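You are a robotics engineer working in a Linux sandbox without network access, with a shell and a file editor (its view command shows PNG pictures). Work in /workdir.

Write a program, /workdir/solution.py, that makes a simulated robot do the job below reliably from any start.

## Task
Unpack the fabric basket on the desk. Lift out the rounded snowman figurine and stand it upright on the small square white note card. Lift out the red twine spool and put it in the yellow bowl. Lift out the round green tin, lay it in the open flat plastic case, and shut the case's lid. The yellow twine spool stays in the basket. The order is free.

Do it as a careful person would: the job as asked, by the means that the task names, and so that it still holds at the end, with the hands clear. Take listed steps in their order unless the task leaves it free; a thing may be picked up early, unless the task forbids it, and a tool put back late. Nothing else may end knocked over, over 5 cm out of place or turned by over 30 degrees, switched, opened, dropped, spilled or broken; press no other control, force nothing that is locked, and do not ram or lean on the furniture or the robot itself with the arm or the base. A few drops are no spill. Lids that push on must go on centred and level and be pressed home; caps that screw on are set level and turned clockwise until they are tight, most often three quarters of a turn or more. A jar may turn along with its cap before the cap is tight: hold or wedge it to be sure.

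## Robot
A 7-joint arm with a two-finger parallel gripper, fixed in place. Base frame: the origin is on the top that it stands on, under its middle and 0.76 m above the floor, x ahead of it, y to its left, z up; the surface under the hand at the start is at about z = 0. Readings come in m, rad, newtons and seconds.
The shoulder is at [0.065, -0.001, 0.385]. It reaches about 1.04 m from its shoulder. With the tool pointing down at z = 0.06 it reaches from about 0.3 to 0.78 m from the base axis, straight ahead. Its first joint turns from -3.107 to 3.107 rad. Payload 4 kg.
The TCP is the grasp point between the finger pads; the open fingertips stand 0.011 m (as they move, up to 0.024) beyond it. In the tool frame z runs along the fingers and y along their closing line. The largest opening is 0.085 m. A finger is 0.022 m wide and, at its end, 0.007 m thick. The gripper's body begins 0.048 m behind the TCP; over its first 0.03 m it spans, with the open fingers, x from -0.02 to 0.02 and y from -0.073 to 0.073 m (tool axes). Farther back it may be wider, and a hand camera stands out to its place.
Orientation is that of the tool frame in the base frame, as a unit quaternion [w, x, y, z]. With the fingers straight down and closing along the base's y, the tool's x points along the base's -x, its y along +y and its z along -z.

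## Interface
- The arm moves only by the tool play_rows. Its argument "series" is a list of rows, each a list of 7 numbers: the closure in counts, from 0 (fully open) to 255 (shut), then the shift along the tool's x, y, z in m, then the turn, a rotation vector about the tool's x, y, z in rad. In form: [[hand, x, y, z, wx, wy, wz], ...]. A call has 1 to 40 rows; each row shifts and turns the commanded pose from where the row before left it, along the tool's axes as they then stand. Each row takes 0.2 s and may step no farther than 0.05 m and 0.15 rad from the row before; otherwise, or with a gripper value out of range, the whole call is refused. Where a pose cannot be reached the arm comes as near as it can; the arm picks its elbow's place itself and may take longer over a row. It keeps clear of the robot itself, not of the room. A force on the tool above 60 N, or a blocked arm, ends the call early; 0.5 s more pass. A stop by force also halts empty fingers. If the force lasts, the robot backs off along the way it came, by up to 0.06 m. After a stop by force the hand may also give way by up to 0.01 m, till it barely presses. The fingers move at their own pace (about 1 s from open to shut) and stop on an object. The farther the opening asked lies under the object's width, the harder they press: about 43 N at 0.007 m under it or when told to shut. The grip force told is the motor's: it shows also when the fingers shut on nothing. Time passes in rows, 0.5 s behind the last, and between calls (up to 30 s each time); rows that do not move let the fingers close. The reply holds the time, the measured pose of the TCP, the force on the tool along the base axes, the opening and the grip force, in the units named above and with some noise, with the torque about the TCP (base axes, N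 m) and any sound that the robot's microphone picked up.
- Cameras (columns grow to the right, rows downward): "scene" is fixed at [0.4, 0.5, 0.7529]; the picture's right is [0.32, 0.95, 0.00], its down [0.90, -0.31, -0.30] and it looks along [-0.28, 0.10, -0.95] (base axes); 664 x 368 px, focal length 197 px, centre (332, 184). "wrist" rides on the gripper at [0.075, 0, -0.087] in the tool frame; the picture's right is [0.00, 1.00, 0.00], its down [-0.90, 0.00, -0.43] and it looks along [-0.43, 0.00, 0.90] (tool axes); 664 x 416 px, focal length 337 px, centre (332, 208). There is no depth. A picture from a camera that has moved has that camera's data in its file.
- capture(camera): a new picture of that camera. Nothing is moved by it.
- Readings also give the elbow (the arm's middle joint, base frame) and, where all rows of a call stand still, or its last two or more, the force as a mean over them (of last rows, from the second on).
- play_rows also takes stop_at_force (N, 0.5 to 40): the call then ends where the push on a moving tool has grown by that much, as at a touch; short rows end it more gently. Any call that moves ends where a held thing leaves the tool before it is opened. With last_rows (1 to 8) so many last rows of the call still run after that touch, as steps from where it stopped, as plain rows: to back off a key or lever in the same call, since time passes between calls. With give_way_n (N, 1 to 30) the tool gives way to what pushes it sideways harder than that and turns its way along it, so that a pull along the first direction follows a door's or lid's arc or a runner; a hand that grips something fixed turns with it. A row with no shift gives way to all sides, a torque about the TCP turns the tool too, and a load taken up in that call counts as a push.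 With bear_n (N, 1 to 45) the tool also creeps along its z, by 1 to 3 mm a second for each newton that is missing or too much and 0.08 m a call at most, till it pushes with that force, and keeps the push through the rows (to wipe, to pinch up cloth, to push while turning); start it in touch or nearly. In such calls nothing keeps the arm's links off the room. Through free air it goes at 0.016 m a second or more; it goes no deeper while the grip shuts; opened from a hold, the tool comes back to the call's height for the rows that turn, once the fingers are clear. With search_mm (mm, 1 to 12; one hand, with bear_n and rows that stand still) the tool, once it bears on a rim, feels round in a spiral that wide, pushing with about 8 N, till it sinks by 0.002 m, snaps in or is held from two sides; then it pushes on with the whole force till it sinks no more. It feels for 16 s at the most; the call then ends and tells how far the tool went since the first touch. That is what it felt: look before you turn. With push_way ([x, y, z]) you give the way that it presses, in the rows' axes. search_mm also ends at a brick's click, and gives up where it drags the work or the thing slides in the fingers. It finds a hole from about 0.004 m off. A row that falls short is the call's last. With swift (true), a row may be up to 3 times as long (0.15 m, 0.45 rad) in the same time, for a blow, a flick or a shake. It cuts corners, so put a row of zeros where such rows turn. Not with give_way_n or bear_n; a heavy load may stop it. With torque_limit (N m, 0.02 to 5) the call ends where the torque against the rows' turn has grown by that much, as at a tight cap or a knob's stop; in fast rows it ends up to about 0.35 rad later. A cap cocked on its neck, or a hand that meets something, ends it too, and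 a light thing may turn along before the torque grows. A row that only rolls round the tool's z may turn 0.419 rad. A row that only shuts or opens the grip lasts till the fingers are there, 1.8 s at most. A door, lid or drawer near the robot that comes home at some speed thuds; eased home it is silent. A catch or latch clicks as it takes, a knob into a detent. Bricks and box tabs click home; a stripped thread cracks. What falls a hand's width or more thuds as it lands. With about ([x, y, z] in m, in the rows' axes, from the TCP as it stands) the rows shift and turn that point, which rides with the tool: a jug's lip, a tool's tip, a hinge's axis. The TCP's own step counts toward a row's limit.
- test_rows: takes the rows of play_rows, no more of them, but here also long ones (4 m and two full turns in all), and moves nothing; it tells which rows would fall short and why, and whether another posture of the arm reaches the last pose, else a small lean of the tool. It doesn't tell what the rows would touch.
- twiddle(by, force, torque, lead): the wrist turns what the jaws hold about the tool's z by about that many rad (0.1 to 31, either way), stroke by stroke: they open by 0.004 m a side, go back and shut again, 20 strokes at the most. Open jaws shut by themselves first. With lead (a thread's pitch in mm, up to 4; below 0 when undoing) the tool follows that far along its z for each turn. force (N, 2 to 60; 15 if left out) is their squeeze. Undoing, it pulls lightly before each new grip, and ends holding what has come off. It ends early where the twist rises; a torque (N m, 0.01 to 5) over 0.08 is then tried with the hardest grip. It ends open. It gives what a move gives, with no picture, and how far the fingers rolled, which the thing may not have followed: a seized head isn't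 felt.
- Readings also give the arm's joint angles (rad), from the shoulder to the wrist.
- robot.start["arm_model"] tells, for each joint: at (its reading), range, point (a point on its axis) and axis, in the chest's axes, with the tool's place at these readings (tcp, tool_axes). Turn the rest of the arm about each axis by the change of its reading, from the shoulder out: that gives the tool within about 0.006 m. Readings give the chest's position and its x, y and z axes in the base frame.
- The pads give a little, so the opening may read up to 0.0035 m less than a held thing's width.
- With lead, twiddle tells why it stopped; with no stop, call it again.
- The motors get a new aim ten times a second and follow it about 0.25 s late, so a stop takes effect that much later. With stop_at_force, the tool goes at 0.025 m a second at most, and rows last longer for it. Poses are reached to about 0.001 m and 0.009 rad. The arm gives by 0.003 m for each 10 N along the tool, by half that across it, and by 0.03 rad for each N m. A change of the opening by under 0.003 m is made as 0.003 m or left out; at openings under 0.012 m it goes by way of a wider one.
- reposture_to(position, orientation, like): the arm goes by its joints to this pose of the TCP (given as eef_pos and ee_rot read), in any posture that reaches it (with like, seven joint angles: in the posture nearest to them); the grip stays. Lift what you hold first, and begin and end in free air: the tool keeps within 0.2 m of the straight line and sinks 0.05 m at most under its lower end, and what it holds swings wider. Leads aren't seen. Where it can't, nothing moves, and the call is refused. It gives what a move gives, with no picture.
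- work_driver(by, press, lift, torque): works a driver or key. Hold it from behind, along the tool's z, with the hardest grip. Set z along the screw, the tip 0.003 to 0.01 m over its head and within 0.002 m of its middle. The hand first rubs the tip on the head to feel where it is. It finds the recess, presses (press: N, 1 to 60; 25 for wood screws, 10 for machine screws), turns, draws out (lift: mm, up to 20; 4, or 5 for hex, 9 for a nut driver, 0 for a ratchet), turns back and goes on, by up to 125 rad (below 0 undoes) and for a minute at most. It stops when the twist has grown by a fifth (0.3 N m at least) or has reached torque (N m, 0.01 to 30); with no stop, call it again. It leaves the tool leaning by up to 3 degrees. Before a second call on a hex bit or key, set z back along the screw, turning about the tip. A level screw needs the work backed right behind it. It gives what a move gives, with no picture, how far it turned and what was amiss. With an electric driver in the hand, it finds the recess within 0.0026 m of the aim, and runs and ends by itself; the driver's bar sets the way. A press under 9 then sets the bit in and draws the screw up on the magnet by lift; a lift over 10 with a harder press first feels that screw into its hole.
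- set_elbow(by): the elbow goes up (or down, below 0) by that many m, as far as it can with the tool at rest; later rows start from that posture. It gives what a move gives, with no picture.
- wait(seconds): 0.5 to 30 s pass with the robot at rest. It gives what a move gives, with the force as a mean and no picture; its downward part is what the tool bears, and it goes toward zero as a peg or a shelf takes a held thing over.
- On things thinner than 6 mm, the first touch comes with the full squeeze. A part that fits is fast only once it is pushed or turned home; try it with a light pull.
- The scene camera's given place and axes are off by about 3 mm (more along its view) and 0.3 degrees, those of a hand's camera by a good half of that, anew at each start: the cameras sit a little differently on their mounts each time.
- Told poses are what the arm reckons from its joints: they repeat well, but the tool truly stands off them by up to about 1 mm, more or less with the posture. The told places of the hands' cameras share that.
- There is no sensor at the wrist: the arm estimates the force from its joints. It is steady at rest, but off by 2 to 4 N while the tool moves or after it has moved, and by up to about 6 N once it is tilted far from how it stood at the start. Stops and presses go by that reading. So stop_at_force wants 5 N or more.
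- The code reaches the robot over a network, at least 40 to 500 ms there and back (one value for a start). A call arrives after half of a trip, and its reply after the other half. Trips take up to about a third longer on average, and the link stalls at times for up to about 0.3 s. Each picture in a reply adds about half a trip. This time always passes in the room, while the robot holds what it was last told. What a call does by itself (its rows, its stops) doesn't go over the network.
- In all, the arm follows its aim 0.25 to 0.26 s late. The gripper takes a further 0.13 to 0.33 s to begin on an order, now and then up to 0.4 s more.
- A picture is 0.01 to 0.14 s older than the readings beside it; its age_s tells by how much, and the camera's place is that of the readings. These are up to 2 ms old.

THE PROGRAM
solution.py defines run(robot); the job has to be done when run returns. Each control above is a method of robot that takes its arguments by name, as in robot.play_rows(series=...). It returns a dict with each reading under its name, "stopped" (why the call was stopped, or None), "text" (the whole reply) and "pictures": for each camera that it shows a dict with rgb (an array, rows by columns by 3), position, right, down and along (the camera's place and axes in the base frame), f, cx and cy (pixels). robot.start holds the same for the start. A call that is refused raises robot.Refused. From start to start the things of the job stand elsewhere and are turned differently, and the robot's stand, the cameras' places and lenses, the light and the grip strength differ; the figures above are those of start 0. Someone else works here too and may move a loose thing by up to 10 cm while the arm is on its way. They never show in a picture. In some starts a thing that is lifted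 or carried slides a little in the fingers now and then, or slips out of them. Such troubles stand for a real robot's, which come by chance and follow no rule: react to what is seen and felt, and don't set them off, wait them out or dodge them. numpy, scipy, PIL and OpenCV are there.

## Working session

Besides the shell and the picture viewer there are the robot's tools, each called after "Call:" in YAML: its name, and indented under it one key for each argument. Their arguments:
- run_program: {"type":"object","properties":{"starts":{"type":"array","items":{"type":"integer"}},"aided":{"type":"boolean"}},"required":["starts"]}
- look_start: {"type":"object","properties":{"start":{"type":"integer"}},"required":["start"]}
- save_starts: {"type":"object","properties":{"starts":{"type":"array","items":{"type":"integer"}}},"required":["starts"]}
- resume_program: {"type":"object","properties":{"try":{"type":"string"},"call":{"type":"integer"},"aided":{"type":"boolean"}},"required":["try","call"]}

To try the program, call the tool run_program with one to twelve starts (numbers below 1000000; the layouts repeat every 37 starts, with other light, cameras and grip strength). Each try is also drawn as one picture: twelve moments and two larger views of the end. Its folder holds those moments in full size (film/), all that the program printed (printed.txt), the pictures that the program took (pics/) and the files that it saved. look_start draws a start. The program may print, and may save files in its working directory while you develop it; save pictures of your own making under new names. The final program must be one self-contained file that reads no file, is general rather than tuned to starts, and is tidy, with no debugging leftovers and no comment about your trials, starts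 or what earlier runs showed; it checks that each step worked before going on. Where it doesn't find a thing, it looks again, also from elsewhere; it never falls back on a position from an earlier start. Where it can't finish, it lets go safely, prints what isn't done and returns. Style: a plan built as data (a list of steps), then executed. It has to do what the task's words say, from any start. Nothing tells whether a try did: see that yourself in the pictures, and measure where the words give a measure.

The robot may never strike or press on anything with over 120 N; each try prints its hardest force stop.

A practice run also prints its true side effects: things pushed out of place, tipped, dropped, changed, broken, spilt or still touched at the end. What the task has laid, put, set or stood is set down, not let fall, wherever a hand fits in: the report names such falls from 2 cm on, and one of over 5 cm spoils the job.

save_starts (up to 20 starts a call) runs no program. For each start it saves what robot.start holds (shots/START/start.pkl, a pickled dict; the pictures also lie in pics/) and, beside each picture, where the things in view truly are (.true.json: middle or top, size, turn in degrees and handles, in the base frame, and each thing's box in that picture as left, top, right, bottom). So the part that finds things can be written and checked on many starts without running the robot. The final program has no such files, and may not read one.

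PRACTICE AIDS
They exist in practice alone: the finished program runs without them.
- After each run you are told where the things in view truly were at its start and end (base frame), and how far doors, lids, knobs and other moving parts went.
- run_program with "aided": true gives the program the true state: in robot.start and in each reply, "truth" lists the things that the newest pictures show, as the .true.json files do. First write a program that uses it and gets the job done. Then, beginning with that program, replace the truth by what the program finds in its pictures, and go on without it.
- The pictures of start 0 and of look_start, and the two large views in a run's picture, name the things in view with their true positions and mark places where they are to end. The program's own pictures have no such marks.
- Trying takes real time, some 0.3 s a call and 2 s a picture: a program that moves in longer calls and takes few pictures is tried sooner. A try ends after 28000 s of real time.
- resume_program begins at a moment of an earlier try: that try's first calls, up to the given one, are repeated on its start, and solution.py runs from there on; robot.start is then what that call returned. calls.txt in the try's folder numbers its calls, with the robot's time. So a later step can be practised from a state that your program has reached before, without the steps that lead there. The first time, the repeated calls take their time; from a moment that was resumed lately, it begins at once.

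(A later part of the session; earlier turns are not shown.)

```bash
cd /workdir && cat src/c_see.py
```

```text
# ---------------------------------------------------------------- finding things in pictures

WAYS = 16
UNSEEN = 0.15


def ramp(values, low, high):
    return np.clip((values - low) / (high - low), 0, 1)


def blurred(image, sigma):
    return cv2.GaussianBlur(image, (0, 0), sigma)


def slopes(image):
    return (cv2.Sobel(image, cv2.CV_32F, *way, scale=0.125) for way in ((1, 0), (0, 1)))


class View:
    """One picture, read as maps of cues between 0 and 1. What the given outlines cover counts as unseen."""

    def __init__(self, picture, covers=()):
        self.eye = np.array(picture["position"], dtype=float)
        self.axes = np.column_stack([picture[name] for name in ("right", "down", "along")])
        self.focal, self.centre = picture["f"], np.array([picture["cx"], picture["cy"]]) - 0.5
        self.logs = np.log(blurred(picture["rgb"].astype(np.float32), 0.7) + 8)
        self.blind = np.zeros(self.logs.shape[:2], np.uint8)
        for points in covers:
            pixels = self.project(points[(points - self.eye) @ self.axes[:, 2] > 0.01])
            cv2.fillConvexPoly(self.blind, cv2.convexHull(pixels.round().astype(np.int32)), 1)
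        self.blind = cv2.dilate(self.blind, np.ones((9, 9), np.uint8))
        self.blind[[0, 1, -2, -1]] = self.blind[:, [0, 1, -2, -1]] = 1
        self.maps = {}

    def project(self, points):
        return self.pixels((points - self.eye) @ self.axes)

    def pixels(self, local):
        return self.centre + self.focal * local[..., :2] / np.maximum(local[..., 2:], 1e-3)

    def sees(self, points):
        column, row = np.clip(self.project(points).round(), 0, np.array(self.blind.shape[::-1]) - 1).astype(int).T
        return self.blind[row, column] == 0

    def cue(self, name):
        """The cue's maps: one for a colour, one for each direction of an edge."""
        red, green, blue = cv2.split(self.logs)
        warm, yellow, light = red - green, green - blue, (red + green + blue) / 3
        ways = [(np.float32(np.cos(angle)), np.float32(np.sin(angle))) for angle in turns(WAYS)]
        if name == "edge":
            gx, gy = slopes(cv2.merge([light, warm, yellow]))
            scale = 2.5 * blurred(np.sqrt((gx ** 2 + gy ** 2).sum(axis=2)), 2.5) + 0.012
            across = [np.sqrt(((c * gy - s * gx) ** 2).sum(axis=2)) for c, s in ways[:WAYS // 2]]
            return (ramp((across[i] - across[i - WAYS // 4]) / scale, 0, 1) for i in range(WAYS // 2))
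        if name == "paler":
            gx, gy = slopes(blurred(yellow + warm, 0.8))
            scale = 2.0 * blurred(np.hypot(gx, gy), 2.5) + 0.004
            return (ramp((c * gy - s * gx - np.abs(c * gx + s * gy)) / scale, 0, 1) for c, s in ways)
        colours = {
            "red": lambda: ramp(warm - yellow / 2, 0.3, 0.5),
            "brown": lambda: ramp(warm - yellow / 2, 0.1, 0.25),
            "green": lambda: ramp(np.minimum(-warm, yellow), 0.03, 0.15),
            "yellow": lambda: ramp(yellow - warm, 0.35, 0.6),
            "grey": lambda: ramp(np.hypot(warm, yellow), 0.3, 0.15),
            "glare": lambda: ramp(blurred(blue, 1.0) - np.percentile(green, 99), -0.12, -0.05),
            "white": lambda: ramp(np.hypot(warm, yellow), 0.35, 0.2) * ramp(light - blurred(light, 15), -0.25, -0.05),
        }
        if name == "blank":
            return [colours["white"]() * ramp(blurred(np.hypot(*slopes(light)), 2.0), 0.025, 0.01)]
        return [colours[name]()]

    def layers(self, name, slack):
        """The cue's maps in one tall picture of bytes, widened so that a mark may be off by slack pixels."""
        if (name, 0) not in self.maps:
            self.maps[name, 0] = np.vstack([(255 * np.where(self.blind, UNSEEN, m)).astype(np.uint8)
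                                            for m in self.cue(name)])
        if (name, slack) not in self.maps:
            disc = cv2.getStructuringElement(cv2.MORPH_ELLIPSE, (2 * slack + 1, 2 * slack + 1))
            self.maps[name, slack] = blurred(cv2.dilate(self.maps[name, 0], disc), 0.5 * slack)
        return self.maps[name, slack]

    def match(self, marks, shifts, step):
        """How well the marks show at each shift: a geometric mean, so that every mark has to."""
        rows, columns = self.blind.shape
        moves, total = (self.axes.T @ shifts.T).astype(np.float32)[..., None], 0.0
        for mark in marks:
            local = (mark.points - self.eye) @ self.axes
            play = 0.0 if mark.tangents is None else mark.play + 0.6 * step
            slack = min(4, int(play * self.focal / max(local[:, 2].mean(), 0.05) + 0.3))
            layers = self.layers(mark.cue, slack)
            x, y, z = moves + local.T[:, None].astype(np.float32)
            scale = np.float32(self.focal) / np.maximum(z, 1e-3)
            u = np.clip(x * scale + np.float32(self.centre[0]), 0, columns - 1)
            v = np.clip(y * scale + np.float32(self.centre[1]), 0, rows - 1)
            if mark.tangents is not None:
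                du, dv = (self.project(mark.points + 1e-3 * mark.tangents) - self.pixels(local)).T
                v += rows * (np.round(np.arctan2(dv, du) * WAYS / (2 * np.pi)) % (len(layers) // rows)).astype(np.float32)
            values = cv2.remap(layers, u, v, cv2.INTER_LINEAR).mean(axis=1) / 255
            total = total + mark.weight * np.log(values + 0.05)
        return np.exp(total / sum(mark.weight for mark in marks)) - 0.05


@dataclass(frozen=True, order=True)
class Fit:
    score: float
    shape: object = field(compare=False)

    @property
    def sure(self):
        return self.score >= self.shape.grain.sure


def best_shift(shape, views, shifts, step):
    scores = np.mean([view.match(shape.marks(view.eye), shifts, step) for view in views], axis=0)
    return Fit(float(scores.max()), replace(shape, at=shape.at + shifts[scores.argmax()]))


def refine(shape, views, step=0.003, height_too=False):
    """The best fit near the shape, by ever finer shifts and turns."""
    while True:
        shifts = square(2 * step, step, (0.0, -3 * step, 3 * step) if height_too else (0.0,))
        fit = max(best_shift(variant, views, shifts, step) for variant in shape.variants(step))
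        if step < 0.0006:
            return fit
        shape, step = fit.shape, 0.6 * step


def search(shape, views, centre, radius, ground):
    """The best fit of such a shape within about the radius of the centre. Ground tells what it would stand on."""
    grain = shape.grain
    spots = [ground(centre + shift) for shift in square(radius, grain.tile)
             if np.linalg.norm(shift) < radius + 0.7 * grain.tile]
    shifts = square(min(radius, grain.tile / 2), grain.step)
    rough = [best_shift(guess, views, shifts, grain.step) for spot in spots for guess in shape.guesses(spot)]
    starts = []
    for fit in sorted(rough, reverse=True):
        if len(starts) < 5 and sum(apart(fit.shape.at, other.at) < 2.5 * grain.step for other in starts) < 2:
            starts.append(fit.shape)
    return max(refine(start, views, 0.6 * grain.step, isinstance(shape, Basket)) for start in starts)


def glimpsed(shape, view):
    """Whether the part of the shape that is in sight shows at its place."""
    marks = []
    for mark in shape.marks(view.eye):
        seen = view.sees(mark.points)
        if seen.sum() > 2:
            tangents = None if mark.tangents is None else mark.tangents[seen]
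            marks.append(replace(mark, points=mark.points[seen], tangents=tangents, weight=mark.weight * seen.mean()))
    return bool(marks) and view.match(marks, square(0.004, 0.001), 0.002).max() >= shape.grain.sure_in_part


def glare(views, spots):
    """How washed out the desk is round each spot, from 0 to 1."""
    patch = [Mark("glare", square(0.03, 0.01))]
    return np.mean([view.match(patch, np.array(spots), 0.0) for view in views], axis=0)


def with_lid(case, view, before):
    """The case with its hinge's side and its lid's angle. The side stays as it was before, if that is known."""
    yaws = [case.yaw, case.yaw + np.pi]
    if before is not None:
        yaws = [min(yaws, key=lambda yaw: abs(wrap(yaw - before.yaw)))]
    options = [Case(case.at, yaw, deg(lid)) for yaw in yaws for lid in range(0 if before else 20, 92, 2)]
    likeliest = max(options, key=lambda option: view.match(option.lid_marks(), np.zeros((1, 3)), 0.004)[0])
    return refine(likeliest, [view], 0.002).shape
```

```bash
cd /workdir && cat src/d_arm.py
```

```text
# ---------------------------------------------------------------- moving the arm

TRAVEL_Z = 0.35
LIGHT_TOUCH = 7


class Arm:
    """The robot's controls in terms of poses. Every move is checked for arrival and for a lost load."""

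    def __init__(self, robot):
        self.robot = robot
        self.state = robot.start
        self.opening = FULL_OPEN
        self.load = None
        self.clicks = 0
        self.eye_shift, self.centre_shift = np.zeros(3), np.zeros(2)

    @property
    def at(self):
        return np.array(self.state["eef_pos"], dtype=float)

    @property
    def axes(self):
        return Rotation.from_quat(np.roll(self.state["ee_rot"], -1)).as_matrix()

    @property
    def pose(self):
        _, y, z = self.axes.T
        yaw = bearing(y) + np.pi / 2
        return Pose(self.at, yaw, float(np.arctan2(z @ heading(yaw), -z[2])))

    @property
    def width(self):
        return self.state["grip_width"]

    @property
    def closure(self):
        return int(round((FULL_OPEN - self.opening) / FULL_OPEN * 255))

    def load_points(self):
        return self.load.outline() if self.load else np.zeros((0, 3))

    def unload(self):
        """The load where it is now, which from here on no longer counts as held."""
        thing, self.load = self.load.out_of(self.pose), None
        return thing

    def play(self, rows, **options):
        self.state = self.robot.play_rows(series=rows, **options)
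        self.clicks += "click" in self.state["text"]
        if self.load and ("left the tool" in self.state["text"] or self.width < 0.01):
            raise Slip(self.unload())

    def feel(self, poses, step, force):
        """Goes through the poses, and tells whether a touch of that force ended the move."""
        path = trace([self.pose, *poses], step)
        for first in range(0, len(path), 40):
            at, axes, rows = self.at, self.axes, []
            for pose in path[first:first + 40]:
                shift, turn = axes.T @ (pose.at - at), Rotation.from_matrix(axes.T @ pose.axes).as_rotvec()
                shift *= 0.049 / max(np.linalg.norm(shift), 0.049)
                turn *= 0.149 / max(np.linalg.norm(turn), 0.149)
                rows.append([self.closure, *shift.tolist(), *turn.tolist()])
                at, axes = at + axes @ shift, axes @ Rotation.from_rotvec(turn).as_matrix()
            self.play(rows, **({"stop_at_force": force} if force else {}))
            if "out of reach" in self.state["text"] and np.linalg.norm(self.at - at) > 0.004:
                raise Trouble("a pose was out of the arm's reach")
            if self.state["stopped"]:
                return True
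        return False

    def move(self, *poses, step=0.04, guard=None):
        if self.feel(poses, step, guard) or np.linalg.norm(self.at - poses[-1].at) > 0.006:
            raise Trouble("the hand met something on its way")

    def jaws(self, opening):
        self.opening = opening
        self.play([[self.closure, 0, 0, 0, 0, 0, 0]])

    def rise(self):
        """Straight up to the height of travel, or as near to it as the arm reaches."""
        ladder = [self.pose.raised(z) for z in np.arange(TRAVEL_Z, self.at[2] + 0.005, -0.01)]
        top = next((pose for pose in ladder if np.linalg.norm(pose.wrist - SHOULDER) < WRIST_RANGE[1]), None)
        if top:
            self.move(top)

    def travel(self, pose):
        """Takes the empty hand to a pose high above the desk. It goes by the joints, so the elbow stays up."""
        self.rise()
        quaternion = np.roll(Rotation.from_matrix(pose.axes).as_quat(), 1)
        like = [azimuth(pose.wrist), 0.3, 0.0, 1.5, 0.0, 1.3, float(pose.roll)]
        try:
            self.state = self.robot.reposture_to(position=pose.at.tolist(), orientation=quaternion.tolist(), like=like)
        except self.robot.Refused:
            self.move(pose)
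        if np.linalg.norm(self.at - pose.at) > 0.006:
            raise Trouble("the arm did not get to where it was sent")

    def picture(self, taken=None):
        """A picture of the hand's camera, with the outlines of the fingers that show in it."""
        taken = taken or self.robot.capture(camera="wrist")
        finger = finger_points(round(self.width, 3))
        parts = [self.pose.place(part * (1, side, 1)) for side in (-1, 1)
                 for part in (finger[finger[:, 2] > -0.03], finger[finger[:, 2] < -0.02])]
        return {**taken["pictures"]["wrist"], "fingers": parts}

    def view(self, picture, *covers):
        """The picture, with the error of the camera's mount taken out."""
        eye = picture["position"] + self.eye_shift @ [picture["right"], picture["down"], picture["along"]]
        cx, cy = self.centre_shift + (picture["cx"], picture["cy"])
        return View({**picture, "position": eye, "cx": cx, "cy": cy}, [*picture["fingers"], *covers])

    def look(self):
        covers = [self.pose.place(self.load_points())] if self.load else []
        return self.view(self.picture(), *covers)

    def correct_camera(self, view, error, distance):
        """Takes out an error of things seen at that distance: partly as a shift of the mount, partly as a tilt."""
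        local = error @ view.axes
        self.eye_shift -= local * (0.6, 0.6, 1.0)
        self.centre_shift += 0.4 * local[:2] * view.focal / distance
```

```bash
cd /workdir && cat src/e_job.py
```

```text
# ---------------------------------------------------------------- keeping track of the desk

EYE_Z = 0.47
WORK_AREA = (np.array([0.4, 0.0, 0.0]), 0.5)

BASKET, CARD, CASE, YELLOW_BOWL = Basket(UP, 0.0), Card(UP, 0.0), Case(UP, 0.0), Bowl(BOWL, UP)
PACKED = [Thing(kind, UP) for kind in (TIN, RED_SPOOL, YELLOW_SPOOL, SNOWMAN)]


@dataclass(frozen=True)
class Lead:
    spot: np.ndarray
    yaw: float = None
    height: float = EYE_Z


def lidless(shape):
    return replace(shape, lid=None) if isinstance(shape, Case) else shape


class Desk:
    """Finds things with the cameras, and remembers where each was last seen in this run."""

    def __init__(self, arm):
        self.arm = arm
        self.seen = {}
        start = arm.robot.start
        self.overview = [View(start["pictures"]["scene"]), arm.view(arm.picture(start))]

    @property
    def basket(self):
        return self.seen[BASKET.name]

    def note(self, shape):
        self.seen[shape.name] = shape
        return shape

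    def note_released(self, thing):
        self.note(replace(thing, at=self.ground(thing.at), axis=UP))

    def obstacles(self, *but):
        return [shape for name, shape in self.seen.items() if name not in (CARD.name, *but)]

    def ground(self, point):
        """The point of the basket's floor, of the bowl, of the case or of the desk that lies under this one."""
        basket, bowl, case = (self.seen.get(shape.name) for shape in (BASKET, YELLOW_BOWL, CASE))
        if basket and basket.outside(point) < 0.02:
            return level(point, basket.floor)
        if bowl and apart(point, bowl.at) < BOWL.radius:
            return level(point, bowl.seat[2])
        if case and (np.abs([case.along, case.front] @ (point - case.at)) < (case.LENGTH / 2, case.WIDTH / 2)).all():
            return level(point, case.seat[2])
        return level(point, 0.0)

    def search(self, shape, view, centre, radius):
        return search(shape, [view], centre, radius, self.ground)

    def look_down(self, spot, yaw=None, height=EYE_Z):
        """A view from above the spot, with the wrist on the basket's side. None if the hand cannot get there."""
        if yaw is None:
            basket = self.seen.get(BASKET.name)
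            outward = basket and apart(spot, basket.at) > 0.1
            yaw = bearing(spot - basket.at) if outward else azimuth(spot) + np.pi / 2
        slant = 0.0 if height == EYE_Z else deg(15)
        for turn in swings(20)[:11]:
            pose = viewpoint(level(spot, height), yaw + turn, slant)
            high = pose.raised(max(pose.at[2], TRAVEL_Z))
            if (pose.in_reach and high.in_reach
                    and clearance([pose, *trace([high, pose])], hand_points(FULL_OPEN), self.obstacles()) > 0.02):
                self.arm.travel(high)
                if pose.at[2] < TRAVEL_Z:
                    self.arm.move(pose, guard=LIGHT_TOUCH)
                return self.arm.look()
        return None

    def leads(self, shape):
        """Where to look from: where it was last seen, where the overview hints at, into glare, and then all round."""
        if shape.name in self.seen:
            yield Lead(self.seen[shape.name].at)
        centre, radius = WORK_AREA if shape is BASKET else (self.basket.at, 0.4)
        hint = search(shape, self.overview, centre, radius, self.ground)
        if shape is BASKET:
            yield Lead(hint.shape.at)
            yield from (Lead(SHOULDER + 0.42 * heading(turn)) for turn in deg([0, 30, -30, 60, -60]))
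            return
        yield Lead(self.within_sight(hint))
        if shape is CARD:
            yield from self.glare_leads()
        for turn in swings(45):
            yield Lead(centre + 0.22 * heading(bearing(hint.shape.at - centre) + turn))

    def glare_leads(self):
        """Close views of washed-out patches of desk. A picture filled with bright desk is exposed less."""
        spots = [spot for spot in level(self.basket.at, 0.0) + square(0.33, 0.03)
                 if 0.2 < apart(spot, self.basket.at) < 0.33 and self.ground(spot)[2] == 0]
        shine = glare(self.overview, spots)
        while shine.max() > 0.3:
            spot = np.average(spots, axis=0, weights=shine ** 4 * [apart(s, spots[shine.argmax()]) < 0.1 for s in spots])
            for height, turn in product((0.28, 0.22), deg([0, -80, 80])):
                yield Lead(spot, bearing(spot - self.basket.at) + turn, height)
            shine[[apart(other, spot) < 0.12 for other in spots]] = 0

    def within_sight(self, fit):
        """The spot over a fit, drawn towards the basket where the fit is too doubtful to send the hand far out."""
        offset = level(fit.shape.at - self.basket.at, 0.0)
        return self.basket.at + offset * min(1.0, (0.38 if fit.sure else 0.24) / np.linalg.norm(offset))

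    def locate(self, shape):
        """Looks for the shape from one spot after another, and from above it once it shows."""
        for lead in self.leads(shape):
            spot = lead.spot
            for _ in range(3):
                view = self.look_down(spot, lead.yaw, lead.height)
                if view is None:
                    break
                fit = self.search(shape, view, spot, 0.64 * lead.height)
                closer = fit.shape.at if shape is BASKET else self.within_sight(fit)
                near = apart(closer, spot) < (0.05 if lead.height == EYE_Z else 0.15)
                if fit.sure and near:
                    return self.note(with_lid(fit.shape, view, self.seen.get(CASE.name)) if shape is CASE else fit.shape)
                if fit.score < 0.85 * shape.grain.sure or near:
                    break
                spot = closer
        raise Trouble(f"the {shape.name} was not found")

    def contents(self, view, names):
        """The named things that the view shows in the basket."""
        fits = [self.search(thing, view, self.basket.at, 0.085) for thing in PACKED if thing.name in names]
        return [fit.shape for fit in fits if fit.sure and self.basket.outside(fit.shape.at) < 0]

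    def survey_basket(self):
        """Finds the basket and its things. Opposite views and the bowl on the desk tell the camera's error."""
        self.seen.clear()
        middle = self.locate(BASKET).at
        yaw, out = azimuth(middle) + np.pi / 2, heading(azimuth(middle))
        pictures = []
        for spot, turn in ((middle + 0.09 * out, 0.0), (middle, 0.0), (middle, np.pi)):
            self.arm.travel(viewpoint(level(spot, EYE_Z), yaw + turn))
            pictures.append(self.arm.picture())
        aside, above, opposite = map(self.arm.view, pictures)
        things = self.contents(above, [thing.name for thing in PACKED])
        if len(things) < 2:
            raise Trouble("the basket's things were not seen")
        things = [refine(thing, [aside, above], height_too=True).shape for thing in things]
        errors = [(refine(thing, [above]).shape.at - refine(thing, [opposite]).shape.at) / 2 for thing in things]
        self.arm.correct_camera(above, np.median(errors, axis=0), EYE_Z - things[0].at[2])
        views = [self.arm.view(picture) for picture in pictures]
        bowl = search(YELLOW_BOWL, views, middle, 0.3, self.ground)
        if bowl.sure:
            self.arm.correct_camera(above, refine(bowl.shape, views, height_too=True).shape.at * UP, EYE_Z)
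            views = [self.arm.view(picture) for picture in pictures]
        floor = self.note(refine(self.basket, views, height_too=True).shape).floor
        for thing in things:
            self.note(refine(replace(thing, at=level(thing.at, floor)), views).shape)
        scene = View(self.arm.robot.capture(camera="scene")["pictures"]["scene"])
        self.overview = [scene, self.overview[1], *views[1:]]

    def confirm(self, shape, view, radius=0.11):
        """Where the view shows the shape now, or None. A faint match counts only where it was seen before."""
        old = self.seen[shape.name]
        here = refine(lidless(old), [view])
        if not here.sure:
            here = max(here, self.search(shape, view, old.at, radius))
        if not here.sure and (here.score < 0.7 * shape.grain.sure or apart(here.shape.at, old.at) > 0.005):
            return None
        new = here.shape
        if isinstance(old, Case):
            new = Case(new.at, old.yaw + wrap(2 * (new.yaw - old.yaw)) / 2, old.lid)
        if isinstance(old, Basket):
            new = replace(new, at=level(new.at, old.at[2]))
        return self.note(new)

    def find_thing(self, kind):
        """Takes a fresh look at the thing. In the basket, that goes for the basket and its other things too."""
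        packed = [thing.name for thing in PACKED
                  if thing.name not in self.seen or self.basket.outside(self.seen[thing.name].at) < 0.02]
        if kind.name in packed:
            for yaw in azimuth(self.basket.at) + deg([-90, 90]):
                view = self.look_down(self.basket.at, yaw)
                if view and self.confirm(BASKET, view):
                    found = {thing.name: self.note(thing) for thing in self.contents(view, packed)}
                    if kind.name in found:
                        return found[kind.name]
        return self.locate(Thing(kind, UP))


# ---------------------------------------------------------------- planning grips and ways

def plan_grasp(thing, obstacles, failed):
    """The grasp that keeps hand and thing farthest from everything on the way in and out, unlike the failed ones."""
    hand, outline = hand_points(thing.kind.opening), thing.outline()

    def room(grasp, step):
        way = [grasp.backed(by) for by in np.arange(0.0, 0.19, step)]
        load = (outline - grasp.at) @ grasp.axes
        return min(0.011, clearance(way, hand, obstacles), clearance(way[1:], load, obstacles) + 0.003)

    def merit(grasp, step):
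        alike = sum(np.exp(-(wrap(grasp.yaw - old.yaw) / 0.3) ** 2 - ((grasp.pitch - old.pitch) / 0.1) ** 2)
                    for old in failed if apart(old.at, grasp.at) < 0.01)
        return room(grasp, step) - 0.004 * abs(grasp.pitch) - 0.001 * abs(grasp.roll) - 0.005 * alike

    grasps = [Pose(thing.station(thing.kind.hold_at), yaw, pitch)
              for yaw, pitch in product(deg(range(-180, 180, 3)), deg(range(-20, 17, 4)))]
    grasps = [grasp for grasp in grasps if grasp.in_reach and grasp.backed_to(TRAVEL_Z).in_reach]
    likely = sorted(grasps, key=lambda grasp: -merit(grasp, 0.045))[:60]
    best = max(likely, key=lambda grasp: merit(grasp, 0.008), default=None)
    if best is None or room(best, 0.008) < -0.002:
        raise Trouble(f"there is no room to take hold of the {thing.name}")
    return best


def plan_way(start, goal, load, obstacles):
    """A way to the goal that keeps hand and load clear: up as little as needed, across, and down."""
    points = np.vstack([hand_points(load.kind.opening), load.outline()])
    for z in np.arange(max(start.at[2], goal.at[2]), 0.42, 0.02):
        way = [start.raised(z), goal.raised(z)]
        poses = [*way, *trace(way)]
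        if all(pose.in_reach for pose in poses) and clearance(poses, points, obstacles) > 0.022:
            return [*way, goal]
    return None


def plan_overlook(start, view, load, place, desk):
    """The way to a pose on the basket's side of the place, from which the camera sees it past the load."""
    marks = np.vstack([mark.points for mark in lidless(place).marks(view.eye)])
    marks = np.vstack([marks + shift for shift in square(0.02, 0.02)[::2]])
    farthest, options = apart(place.at, desk.basket.at) + 0.03, []
    for turn, shift, z in product(swings(20), square(0.15, 0.03), {start.at[2], max(start.at[2], 0.335)}):
        pose = Pose(level(place.at, z) + shift, start.yaw + turn, start.pitch)
        if pose.in_reach and max(apart(pose.at, desk.basket.at), apart(pose.eye, desk.basket.at)) < farthest:
            shown = view.sees(start.place((marks - pose.at) @ pose.axes)).mean()
            cost = 0.04 * abs(pose.roll - start.roll) + 0.5 * apart(pose.eye, place.at) + 0.3 * z
            options.append((cost - shown, pose))
    for _, pose in sorted(options, key=lambda option: option[0])[:60]:
        way = plan_way(start, pose, load, desk.obstacles())
        if way:
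            return way
    raise Trouble(f"there is no way to the {place.name}")


def plan_setting(start, load, place, desk):
    """The way to above the place, and the pose that stands the load there with most room for the hand."""
    hand, options = hand_points(load.kind.opening), []
    beside = desk.obstacles(place.name) if isinstance(place, Bowl) else desk.obstacles()
    for turn in swings(10):
        pose = Pose(np.zeros(3), start.yaw + turn, start.pitch)
        pose = pose.shifted(place.seat - pose.place(load.at))
        if pose.in_reach and pose.raised(start.at[2]).in_reach:
            shaft = [pose.raised(z) for z in np.arange(pose.at[2], TRAVEL_Z, 0.025)]
            room = min(0.025, clearance(shaft, hand, beside))
            options.append((0.004 * abs(pose.roll - start.roll) - room, room, pose))
    for _, room, pose in sorted(options, key=lambda option: option[0]):
        way = room > 0.004 and plan_way(start, pose.raised(start.at[2]), load, desk.obstacles())
        if way:
            return way, pose
    raise Trouble(f"there is no room to set the {load.name} down")


def lid_pose(case, basket, angle, gap=0.0, reach=0.2):
    """The shut fingers' tips at the lid's outer face, the camera on the basket's side."""
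    side = 1 if case.front @ (basket.at - case.at) > 0 else -1
    lean = deg(np.interp(angle, deg([0, 45, 80]), [-10, 0, 12]))
    pose = Pose(np.zeros(3), bearing(side * case.front), -side * lean)
    out, normal = case.lid_axes(angle)
    tips = case.hinge + reach * out + normal * (case.LID_HALF + gap + 0.011 * abs(pose.axes[:, 0] @ normal))
    return pose.shifted(tips - 0.024 * pose.axes[:, 2])


# ---------------------------------------------------------------- the job

ATTEMPTS = 5
AJAR = deg(4.5)


class Job:
    """The steps of the job. Each can be begun again after trouble, from whatever the cameras then show."""

    def __init__(self, robot):
        self.arm = Arm(robot)
        self.desk = Desk(self.arm)
        self.troubles = (Trouble, robot.Refused)
        self.grasp = None
        self.failed_grasps = []
        self.way_out = None
        self.doubted = set()

    def survey(self):
        self.desk.survey_basket()

    def find(self, place):
        self.desk.locate(place)
        self.doubted.discard(place.name)

    def transfer(self, kind, place):
        if place.name in self.doubted or place.name not in self.desk.seen:
            self.find(place)
        thing = self.desk.find_thing(kind)
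        if not self.desk.seen[place.name].bears(thing):
            self.pick(thing)
            self.put(place)
            self.check(kind, place)

    def lifted(self, grasp, kind):
        """The pose behind the grasp at which the thing hangs above the basket's rim."""
        return grasp.backed_to(self.desk.basket.at[2] + 0.037 + kind.hold_at)

    def pick(self, thing):
        arm, desk, kind = self.arm, self.desk, thing.kind
        arm.jaws(kind.opening)
        for _ in range(3):
            grasp = plan_grasp(thing, desk.obstacles(kind.name), self.failed_grasps)
            arm.travel(grasp.backed_to(TRAVEL_Z))
            self.way_out = grasp.backed_to(max(desk.basket.at[2] + 0.045, grasp.at[2] + 0.09))
            arm.move(self.way_out)
            planned, thing = thing, desk.confirm(thing, arm.look())
            if thing is None:
                raise Trouble(f"the {kind.name} is not where it was seen")
            if apart(thing.at, planned.at) < 0.004:
                break
        else:
            raise Trouble(f"the {kind.name} was not seen in the same place twice")
        grasp = grasp.shifted(level(thing.at - planned.at, 0.0) / 2)
        self.failed_grasps.append(grasp)
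        arm.move(grasp.backed(0.05), guard=LIGHT_TOUCH)
        thing = desk.confirm(thing, arm.look(), 0.05)
        if thing is None or apart(thing.at, grasp.at) > 0.006:
            raise Trouble(f"the {kind.name} has moved")
        arm.move(grasp, guard=LIGHT_TOUCH)
        arm.jaws(0.0)
        if abs(arm.width - kind.hold_width) > 0.007:
            arm.jaws(kind.opening)
            raise Trouble(f"the fingers did not close on the {kind.name}")
        self.grasp, self.way_out = self.failed_grasps.pop(), self.lifted(grasp, kind)
        arm.load = replace(desk.seen.pop(kind.name), at=level(grasp.at, thing.at[2])).into(grasp)
        arm.move(grasp.shifted(0.01 * UP))
        self.back_out()

    def sight(self, place):
        """Carries the load to where the camera sees the place, and tells where it is now. Glare tells nothing new."""
        arm, desk = self.arm, self.desk
        view, old = arm.look(), desk.seen[place.name]
        for shift in [np.zeros(3), *(0.07 * heading(turns(4)))]:
            arm.move(*plan_overlook(arm.pose, view, arm.load, replace(old, at=old.at + shift), desk), step=0.03)
            view = arm.look()
            if desk.confirm(place, view) or (place is CARD and glare([view], [old.at])[0] > 0.6):
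                return desk.seen[place.name]
        self.doubted.add(place.name)
        raise Trouble(f"the {place.name} is not where it was seen")

    def put(self, place):
        """Sets the load on the place. If the last look from just above leaves a doubt, it looks from higher again."""
        arm, doubtful = self.arm, None
        for _ in range(3):
            target = self.sight(place)
            way, pose = plan_setting(arm.pose, arm.load, target, self.desk)
            arm.move(*way, step=0.03)
            self.way_out = way[-1]
            arm.move(pose.shifted(0.07 * UP), step=0.03)
            if glimpsed(lidless(target), arm.look()) or (doubtful and apart(doubtful.at, target.at) < 0.005):
                self.touch_down(pose)
                return
            doubtful = target
            self.back_out()
        raise Trouble(f"the {place.name} was not seen in the same place twice")

    def touch_down(self, pose):
        """Lowers the load until it stands, and lets go. It touches early if it has slid down in the fingers."""
        arm, kind, way = self.arm, self.arm.load.kind, [pose, pose.shifted(-0.022 * UP)]
        touched = arm.feel(way, 0.003, 6)
        if touched and arm.at[2] > pose.at[2] + 0.006:
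            touched = arm.feel(way, 0.002, 6)
        if not touched or arm.at[2] - pose.at[2] > kind.height - kind.hold_at + 0.018:
            raise Trouble(f"the {kind.name} did not come to stand where it should")
        self.release()

    def release(self):
        thing = self.arm.unload()
        self.desk.note_released(thing)
        self.arm.jaws(thing.kind.opening)
        self.back_out()

    def back_out(self):
        if self.way_out is not None:
            self.arm.move(self.way_out, step=0.025)
            self.way_out = None

    def check(self, kind, place):
        """Looks from aside whether the thing rests on its place."""
        desk = self.desk
        self.arm.jaws(FULL_OPEN)
        at = desk.seen[kind.name].at
        aside = 0.13 if place is CARD else 0.0
        view = desk.look_down(at + aside * unit(level(desk.basket.at - at, 0.0)), bearing(at - desk.basket.at))
        thing = view and desk.confirm(Thing(kind, UP), view)
        if thing:
            desk.confirm(place, view)
        if not thing or not desk.seen[place.name].bears(thing):
            raise Trouble(f"the {kind.name} does not rest on its place")

    def swing_lid(self):
        """Pushes the open lid over from behind, until it is just ajar."""
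        arm, desk = self.arm, self.desk
        arm.jaws(FULL_OPEN)
        case = desk.locate(CASE)
        arm.jaws(0.0)
        first = lid_pose(case, desk.basket, case.lid, 0.018)
        arm.travel(first.raised(TRAVEL_Z).shifted(0.1 * heading(first.yaw)))
        self.way_out = first.backed_to(TRAVEL_Z)
        arm.move(self.way_out)
        arm.move(first, guard=LIGHT_TOUCH)
        arm.move(*(lid_pose(case, desk.basket, angle) for angle in np.linspace(case.lid, AJAR, 16)), step=0.01, guard=15)
        self.way_out = None
        desk.note(replace(case, lid=AJAR))

    def latch_lid(self):
        """Presses the lid, harder each time, until the catch clicks or the lid is felt to be down."""
        arm, basket, case = self.arm, self.desk.basket, self.desk.seen[CASE.name]
        ajar, shut = (lid_pose(case, basket, angle, reach=0.19) for angle in (AJAR, 0.0))
        self.way_out = ajar.raised(TRAVEL_Z)
        arm.move(ajar.raised(max(arm.at[2], ajar.at[2])), ajar, guard=15)
        for force in (12, 20, 30, 40):
            clicks = arm.clicks
            touched = arm.feel([shut.shifted(-(0.006 + 0.0004 * force) * UP)], 0.002, force)
            latched = arm.clicks > clicks or (touched and arm.at[2] < shut.at[2])
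            arm.feel([ajar.shifted(0.008 * UP)], 0.02, None)
            if latched:
                self.desk.note(replace(case, lid=0.0))
                self.back_out()
                return
        raise Trouble("the lid's catch did not take")

    def put_back(self):
        arm, grasp = self.arm, self.grasp
        above = self.lifted(grasp, arm.load.kind)
        arm.move(*(plan_way(arm.pose, above, arm.load, self.desk.obstacles()) or [above]), step=0.03)
        self.way_out = above
        arm.move(grasp.backed(0.04), guard=LIGHT_TOUCH)
        self.touch_down(grasp)

    def set_down_here(self):
        self.way_out = self.arm.pose
        self.arm.feel([self.arm.pose.raised(0.02)], 0.01, LIGHT_TOUCH)
        self.release()

    def recover(self):
        """Gets the hand clear and empty. A load goes back to where it was taken from, or else straight down."""
        self.tried(Job.back_out)
        for remedy in (Job.put_back, Job.set_down_here):
            if self.arm.load:
                self.tried(remedy)
                self.tried(Job.back_out)

    def withdraw(self):
        self.arm.rise()
        self.arm.jaws(FULL_OPEN)

    def tried(self, action, *arguments):
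        """Whether the action went through without trouble."""
        try:
            action(self, *arguments)
            return True
        except self.troubles as trouble:
            print(f"trouble: {trouble}")
            if isinstance(trouble, Slip):
                self.desk.note_released(trouble.thing)
            return False

    def carry_out(self, step):
        for _ in range(ATTEMPTS):
            if self.tried(step.action, *step.arguments):
                return True
            self.recover()
        return False


@dataclass(frozen=True, eq=False)
class Step:
    what: str
    action: object
    arguments: tuple = ()
    needs: tuple = ()


SURVEY = Step("find the basket and its things", Job.survey)
STOW_TIN = Step("lay the tin in the case", Job.transfer, (TIN, CASE), (SURVEY,))
SWING_LID = Step("swing the case's lid down", Job.swing_lid, (), (STOW_TIN,))
PLAN = [
    SURVEY,
    Step("find the case", Job.find, (CASE,), (SURVEY,)),
    Step("find the bowl", Job.find, (YELLOW_BOWL,), (SURVEY,)),
    Step("stand the snowman on the note card", Job.transfer, (SNOWMAN, CARD), (SURVEY,)),
    Step("put the red spool in the bowl", Job.transfer, (RED_SPOOL, YELLOW_BOWL), (SURVEY,)),
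    STOW_TIN,
    SWING_LID,
    Step("press the lid home", Job.latch_lid, (), (SWING_LID,)),
]


def run(robot):
    """Goes through the plan, and then once more through what is left of it."""
    job, done = Job(robot), set()
    for step in 2 * PLAN:
        if step not in done and done.issuperset(step.needs) and job.carry_out(step):
            done.add(step)
    job.tried(Job.withdraw)
    undone = [step.what for step in PLAN if step not in done]
    print("not done: " + "; ".join(undone) if undone else "the job is done")
```

```bash
cd /workdir && ls -la runs/017_start87 && tail -n 30 runs/017_start87/printed.txt; cat dev/spy.py dev/devrun.py; ls tools; cat tools/n.py
```

```text
total 17088
drwxr-xr-x  2 agent agent     4096 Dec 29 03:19 .
drwxr-xr-x 48 agent agent     4096 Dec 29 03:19 ..
-rw-r--r--  1 agent agent     1421 Jan  1  1970 calls.txt
-rw-r--r--  1 agent agent  1621158 Jan  1  1970 film.png
-rw-r--r--  1 agent agent 15812710 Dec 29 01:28 pics.pkl
-rw-r--r--  1 agent agent       26 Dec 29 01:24 printed.txt
-rw-r--r--  1 agent agent    34953 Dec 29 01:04 solution.py
-rw-r--r--  1 agent agent     7332 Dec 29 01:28 trace.txt
skip [0.04 0.   0.4 ] 165


class Spy:
    def __init__(self, robot):
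        self._r = robot; self.start = robot.start; self.Refused = robot.Refused; self.n = 0
        self.truth = list(robot.start.get('truth', [])); self.last = robot.start
        self.pics = [dict(n=0, tag='start', cam=c, pic=p, truth=robot.start.get('truth'), state={k: v for k, v in robot.start.items() if k not in ('pictures', 'truth')}) for c, p in robot.start['pictures'].items()]
        self.tag = ''; self.lines = []
    def __getattr__(self, name):
        f = getattr(self._r, name)
        def call(**kw):
            rep = f(**kw); self.n += 1
            if name == 'capture':
                self.truth = rep.get('truth', [])
                self.pics.append(dict(n=self.n, tag=self.tag, cam=kw['camera'], pic=rep['pictures'][kw['camera']], truth=rep.get('truth'), state={k: v for k, v in self.last.items() if k not in ('pictures', 'truth')}))
                self.lines.append('%d capture %s' % (self.n, self.tag))
            elif name != 'test_rows':
                self.last = rep
                extra = [l for l in rep['text'].split('\n') if l.split(':')[0] not in ('time_s', 'eef_pos', 'ee_rot', 'wrist_force', 'moment', 'grip_width', 'grip_force', 'joint angles', 'elbow', 'chest position', 'chest axes') and not l.startswith('joints allow')]
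                self.lines.append('%d %s %s t=%s p=%s F=%s w=%s g=%s q=%s %s' % (self.n, name[:4], self.tag, rep['time_s'], rep['eef_pos'], rep['wrist_force'], rep['grip_width'], rep['grip_force'], np.round(rep['joint angles'], 1).tolist(), ' | '.join(e[:110] for e in extra)))
            return rep
        return call
    def note(self, *a):
        self.lines.append('    # ' + ' '.join(str(x) for x in a))
    def save(self):
        pickle.dump(self.pics, open('pics.pkl', 'wb')); open('trace.txt', 'w').write('\n'.join(self.lines) + '\n')


import pickle, time, traceback, builtins
_plain_run = run
def _fmt(s):
    x = '%s %s' % (s.name, np.round(s.at, 4).tolist())
    if hasattr(s, 'yaw'): x += ' yaw %.1f' % np.degrees(s.yaw)
    if getattr(s, 'lid', None) is not None: x += ' lid %.1f' % np.degrees(s.lid)
    if hasattr(s, 'axis') and s.axis[2] < 0.999: x += ' axis %s' % np.round(s.axis, 2).tolist()
    return x
def run(robot):
    spy = Spy(robot); g = globals(); stack = []
    def tagged(cls, name, label=None):
        f = getattr(cls, name)
        def w(self, *a, **k):
            stack.append(name + ''.join(':' + x.name.split()[-1] for x in a if hasattr(x, 'name'))[:9]); spy.tag = '/'.join(stack)
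            try: return f(self, *a, **k)
            finally: stack.pop(); spy.tag = '/'.join(stack)
        setattr(cls, name, w)
    for n in ('pick', 'put', 'sight', 'touch_down', 'check', 'swing_lid', 'latch_lid', 'recover', 'put_back'): tagged(Job, n)
    for n in ('locate', 'survey_basket', 'find_thing'): tagged(Desk, n)
    note = Desk.note
    def n2(self, shape):
        spy.note('note', _fmt(shape)); spy.pics[-1].setdefault('notes', []).append(_fmt(shape)); return note(self, shape)
    Desk.note = n2
    depth = [0]
    def logged(name, show):
        f = g[name]
        def w(*a, **k):
            t = time.process_time(); depth[0] += 1
            try: r = f(*a, **k)
            finally: depth[0] -= 1
            if depth[0] == 0: spy.note(name, show(r), 'cpu %.1f' % (time.process_time() - t))
            return r
        g[name] = w
    ps = lambda p: '%s yaw %.0f pitch %.0f roll %.2f' % (np.round(p.at, 3).tolist(), np.degrees(p.yaw), np.degrees(p.pitch), p.roll)
    logged('search', lambda r: '%.2f %s' % (r.score, _fmt(r.shape)))
    logged('refine', lambda r: '%.2f %s' % (r.score, _fmt(r.shape)))
    logged('glimpsed', str); logged('plan_grasp', ps); logged('plan_overlook', lambda w: ps(w[-1]) + ' via z %.2f' % w[0].at[2]); logged('plan_setting', lambda r: ps(r[1]))
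    def pr(*a): spy.note('PRINT', *a); builtins.print('call', spy.n, *a)
    g['print'] = pr
    try: _plain_run(spy)
    except Exception: spy.note(traceback.format_exc()); raise
    finally:
        import resource; spy.note('rss', resource.getrusage(resource.RUSAGE_SELF).ru_maxrss // 1024, 'cpu total', round(time.process_time())); spy.save()
acc.py
c1.py
cd.py
cr.py
data.py
ed.py
ev.py
ex.py
fz.py
geo.py
gl.py
lib.py
mc.py
mem.py
mont.py
mv.py
n.py
ps.py
sheet.py
sl.py
sn.py
t.py
tab.py
tab2.py
tr.sh
import sys,glob,re
# n.py RUNGLOB [from] [to] : notes with call numbers
a=int(sys.argv[2]) if len(sys.argv)>2 else 0; b=int(sys.argv[3]) if len(sys.argv)>3 else 9999
pat=sys.argv[4] if len(sys.argv)>4 else '.'
for d in sorted(sum([glob.glob('/workdir/runs/'+g) for g in sys.argv[1].split(',')],[])):
    n=0; tag=''; shown=None
    for l in open(d+'/trace.txt'):
        m=re.match(r'(\d+) (\w+) (\S*)',l)
        if m: n=int(m[1]); tag=m[3]; continue
        if a<=n<=b and re.search(pat,tag+' '+l):
            if shown!=n: print(d.split('start')[-1],n,tag); shown=n
            print('   ',re.sub(r' cpu 0\.\d','',l.strip()[2:]).replace(', ',',')[:170])
```

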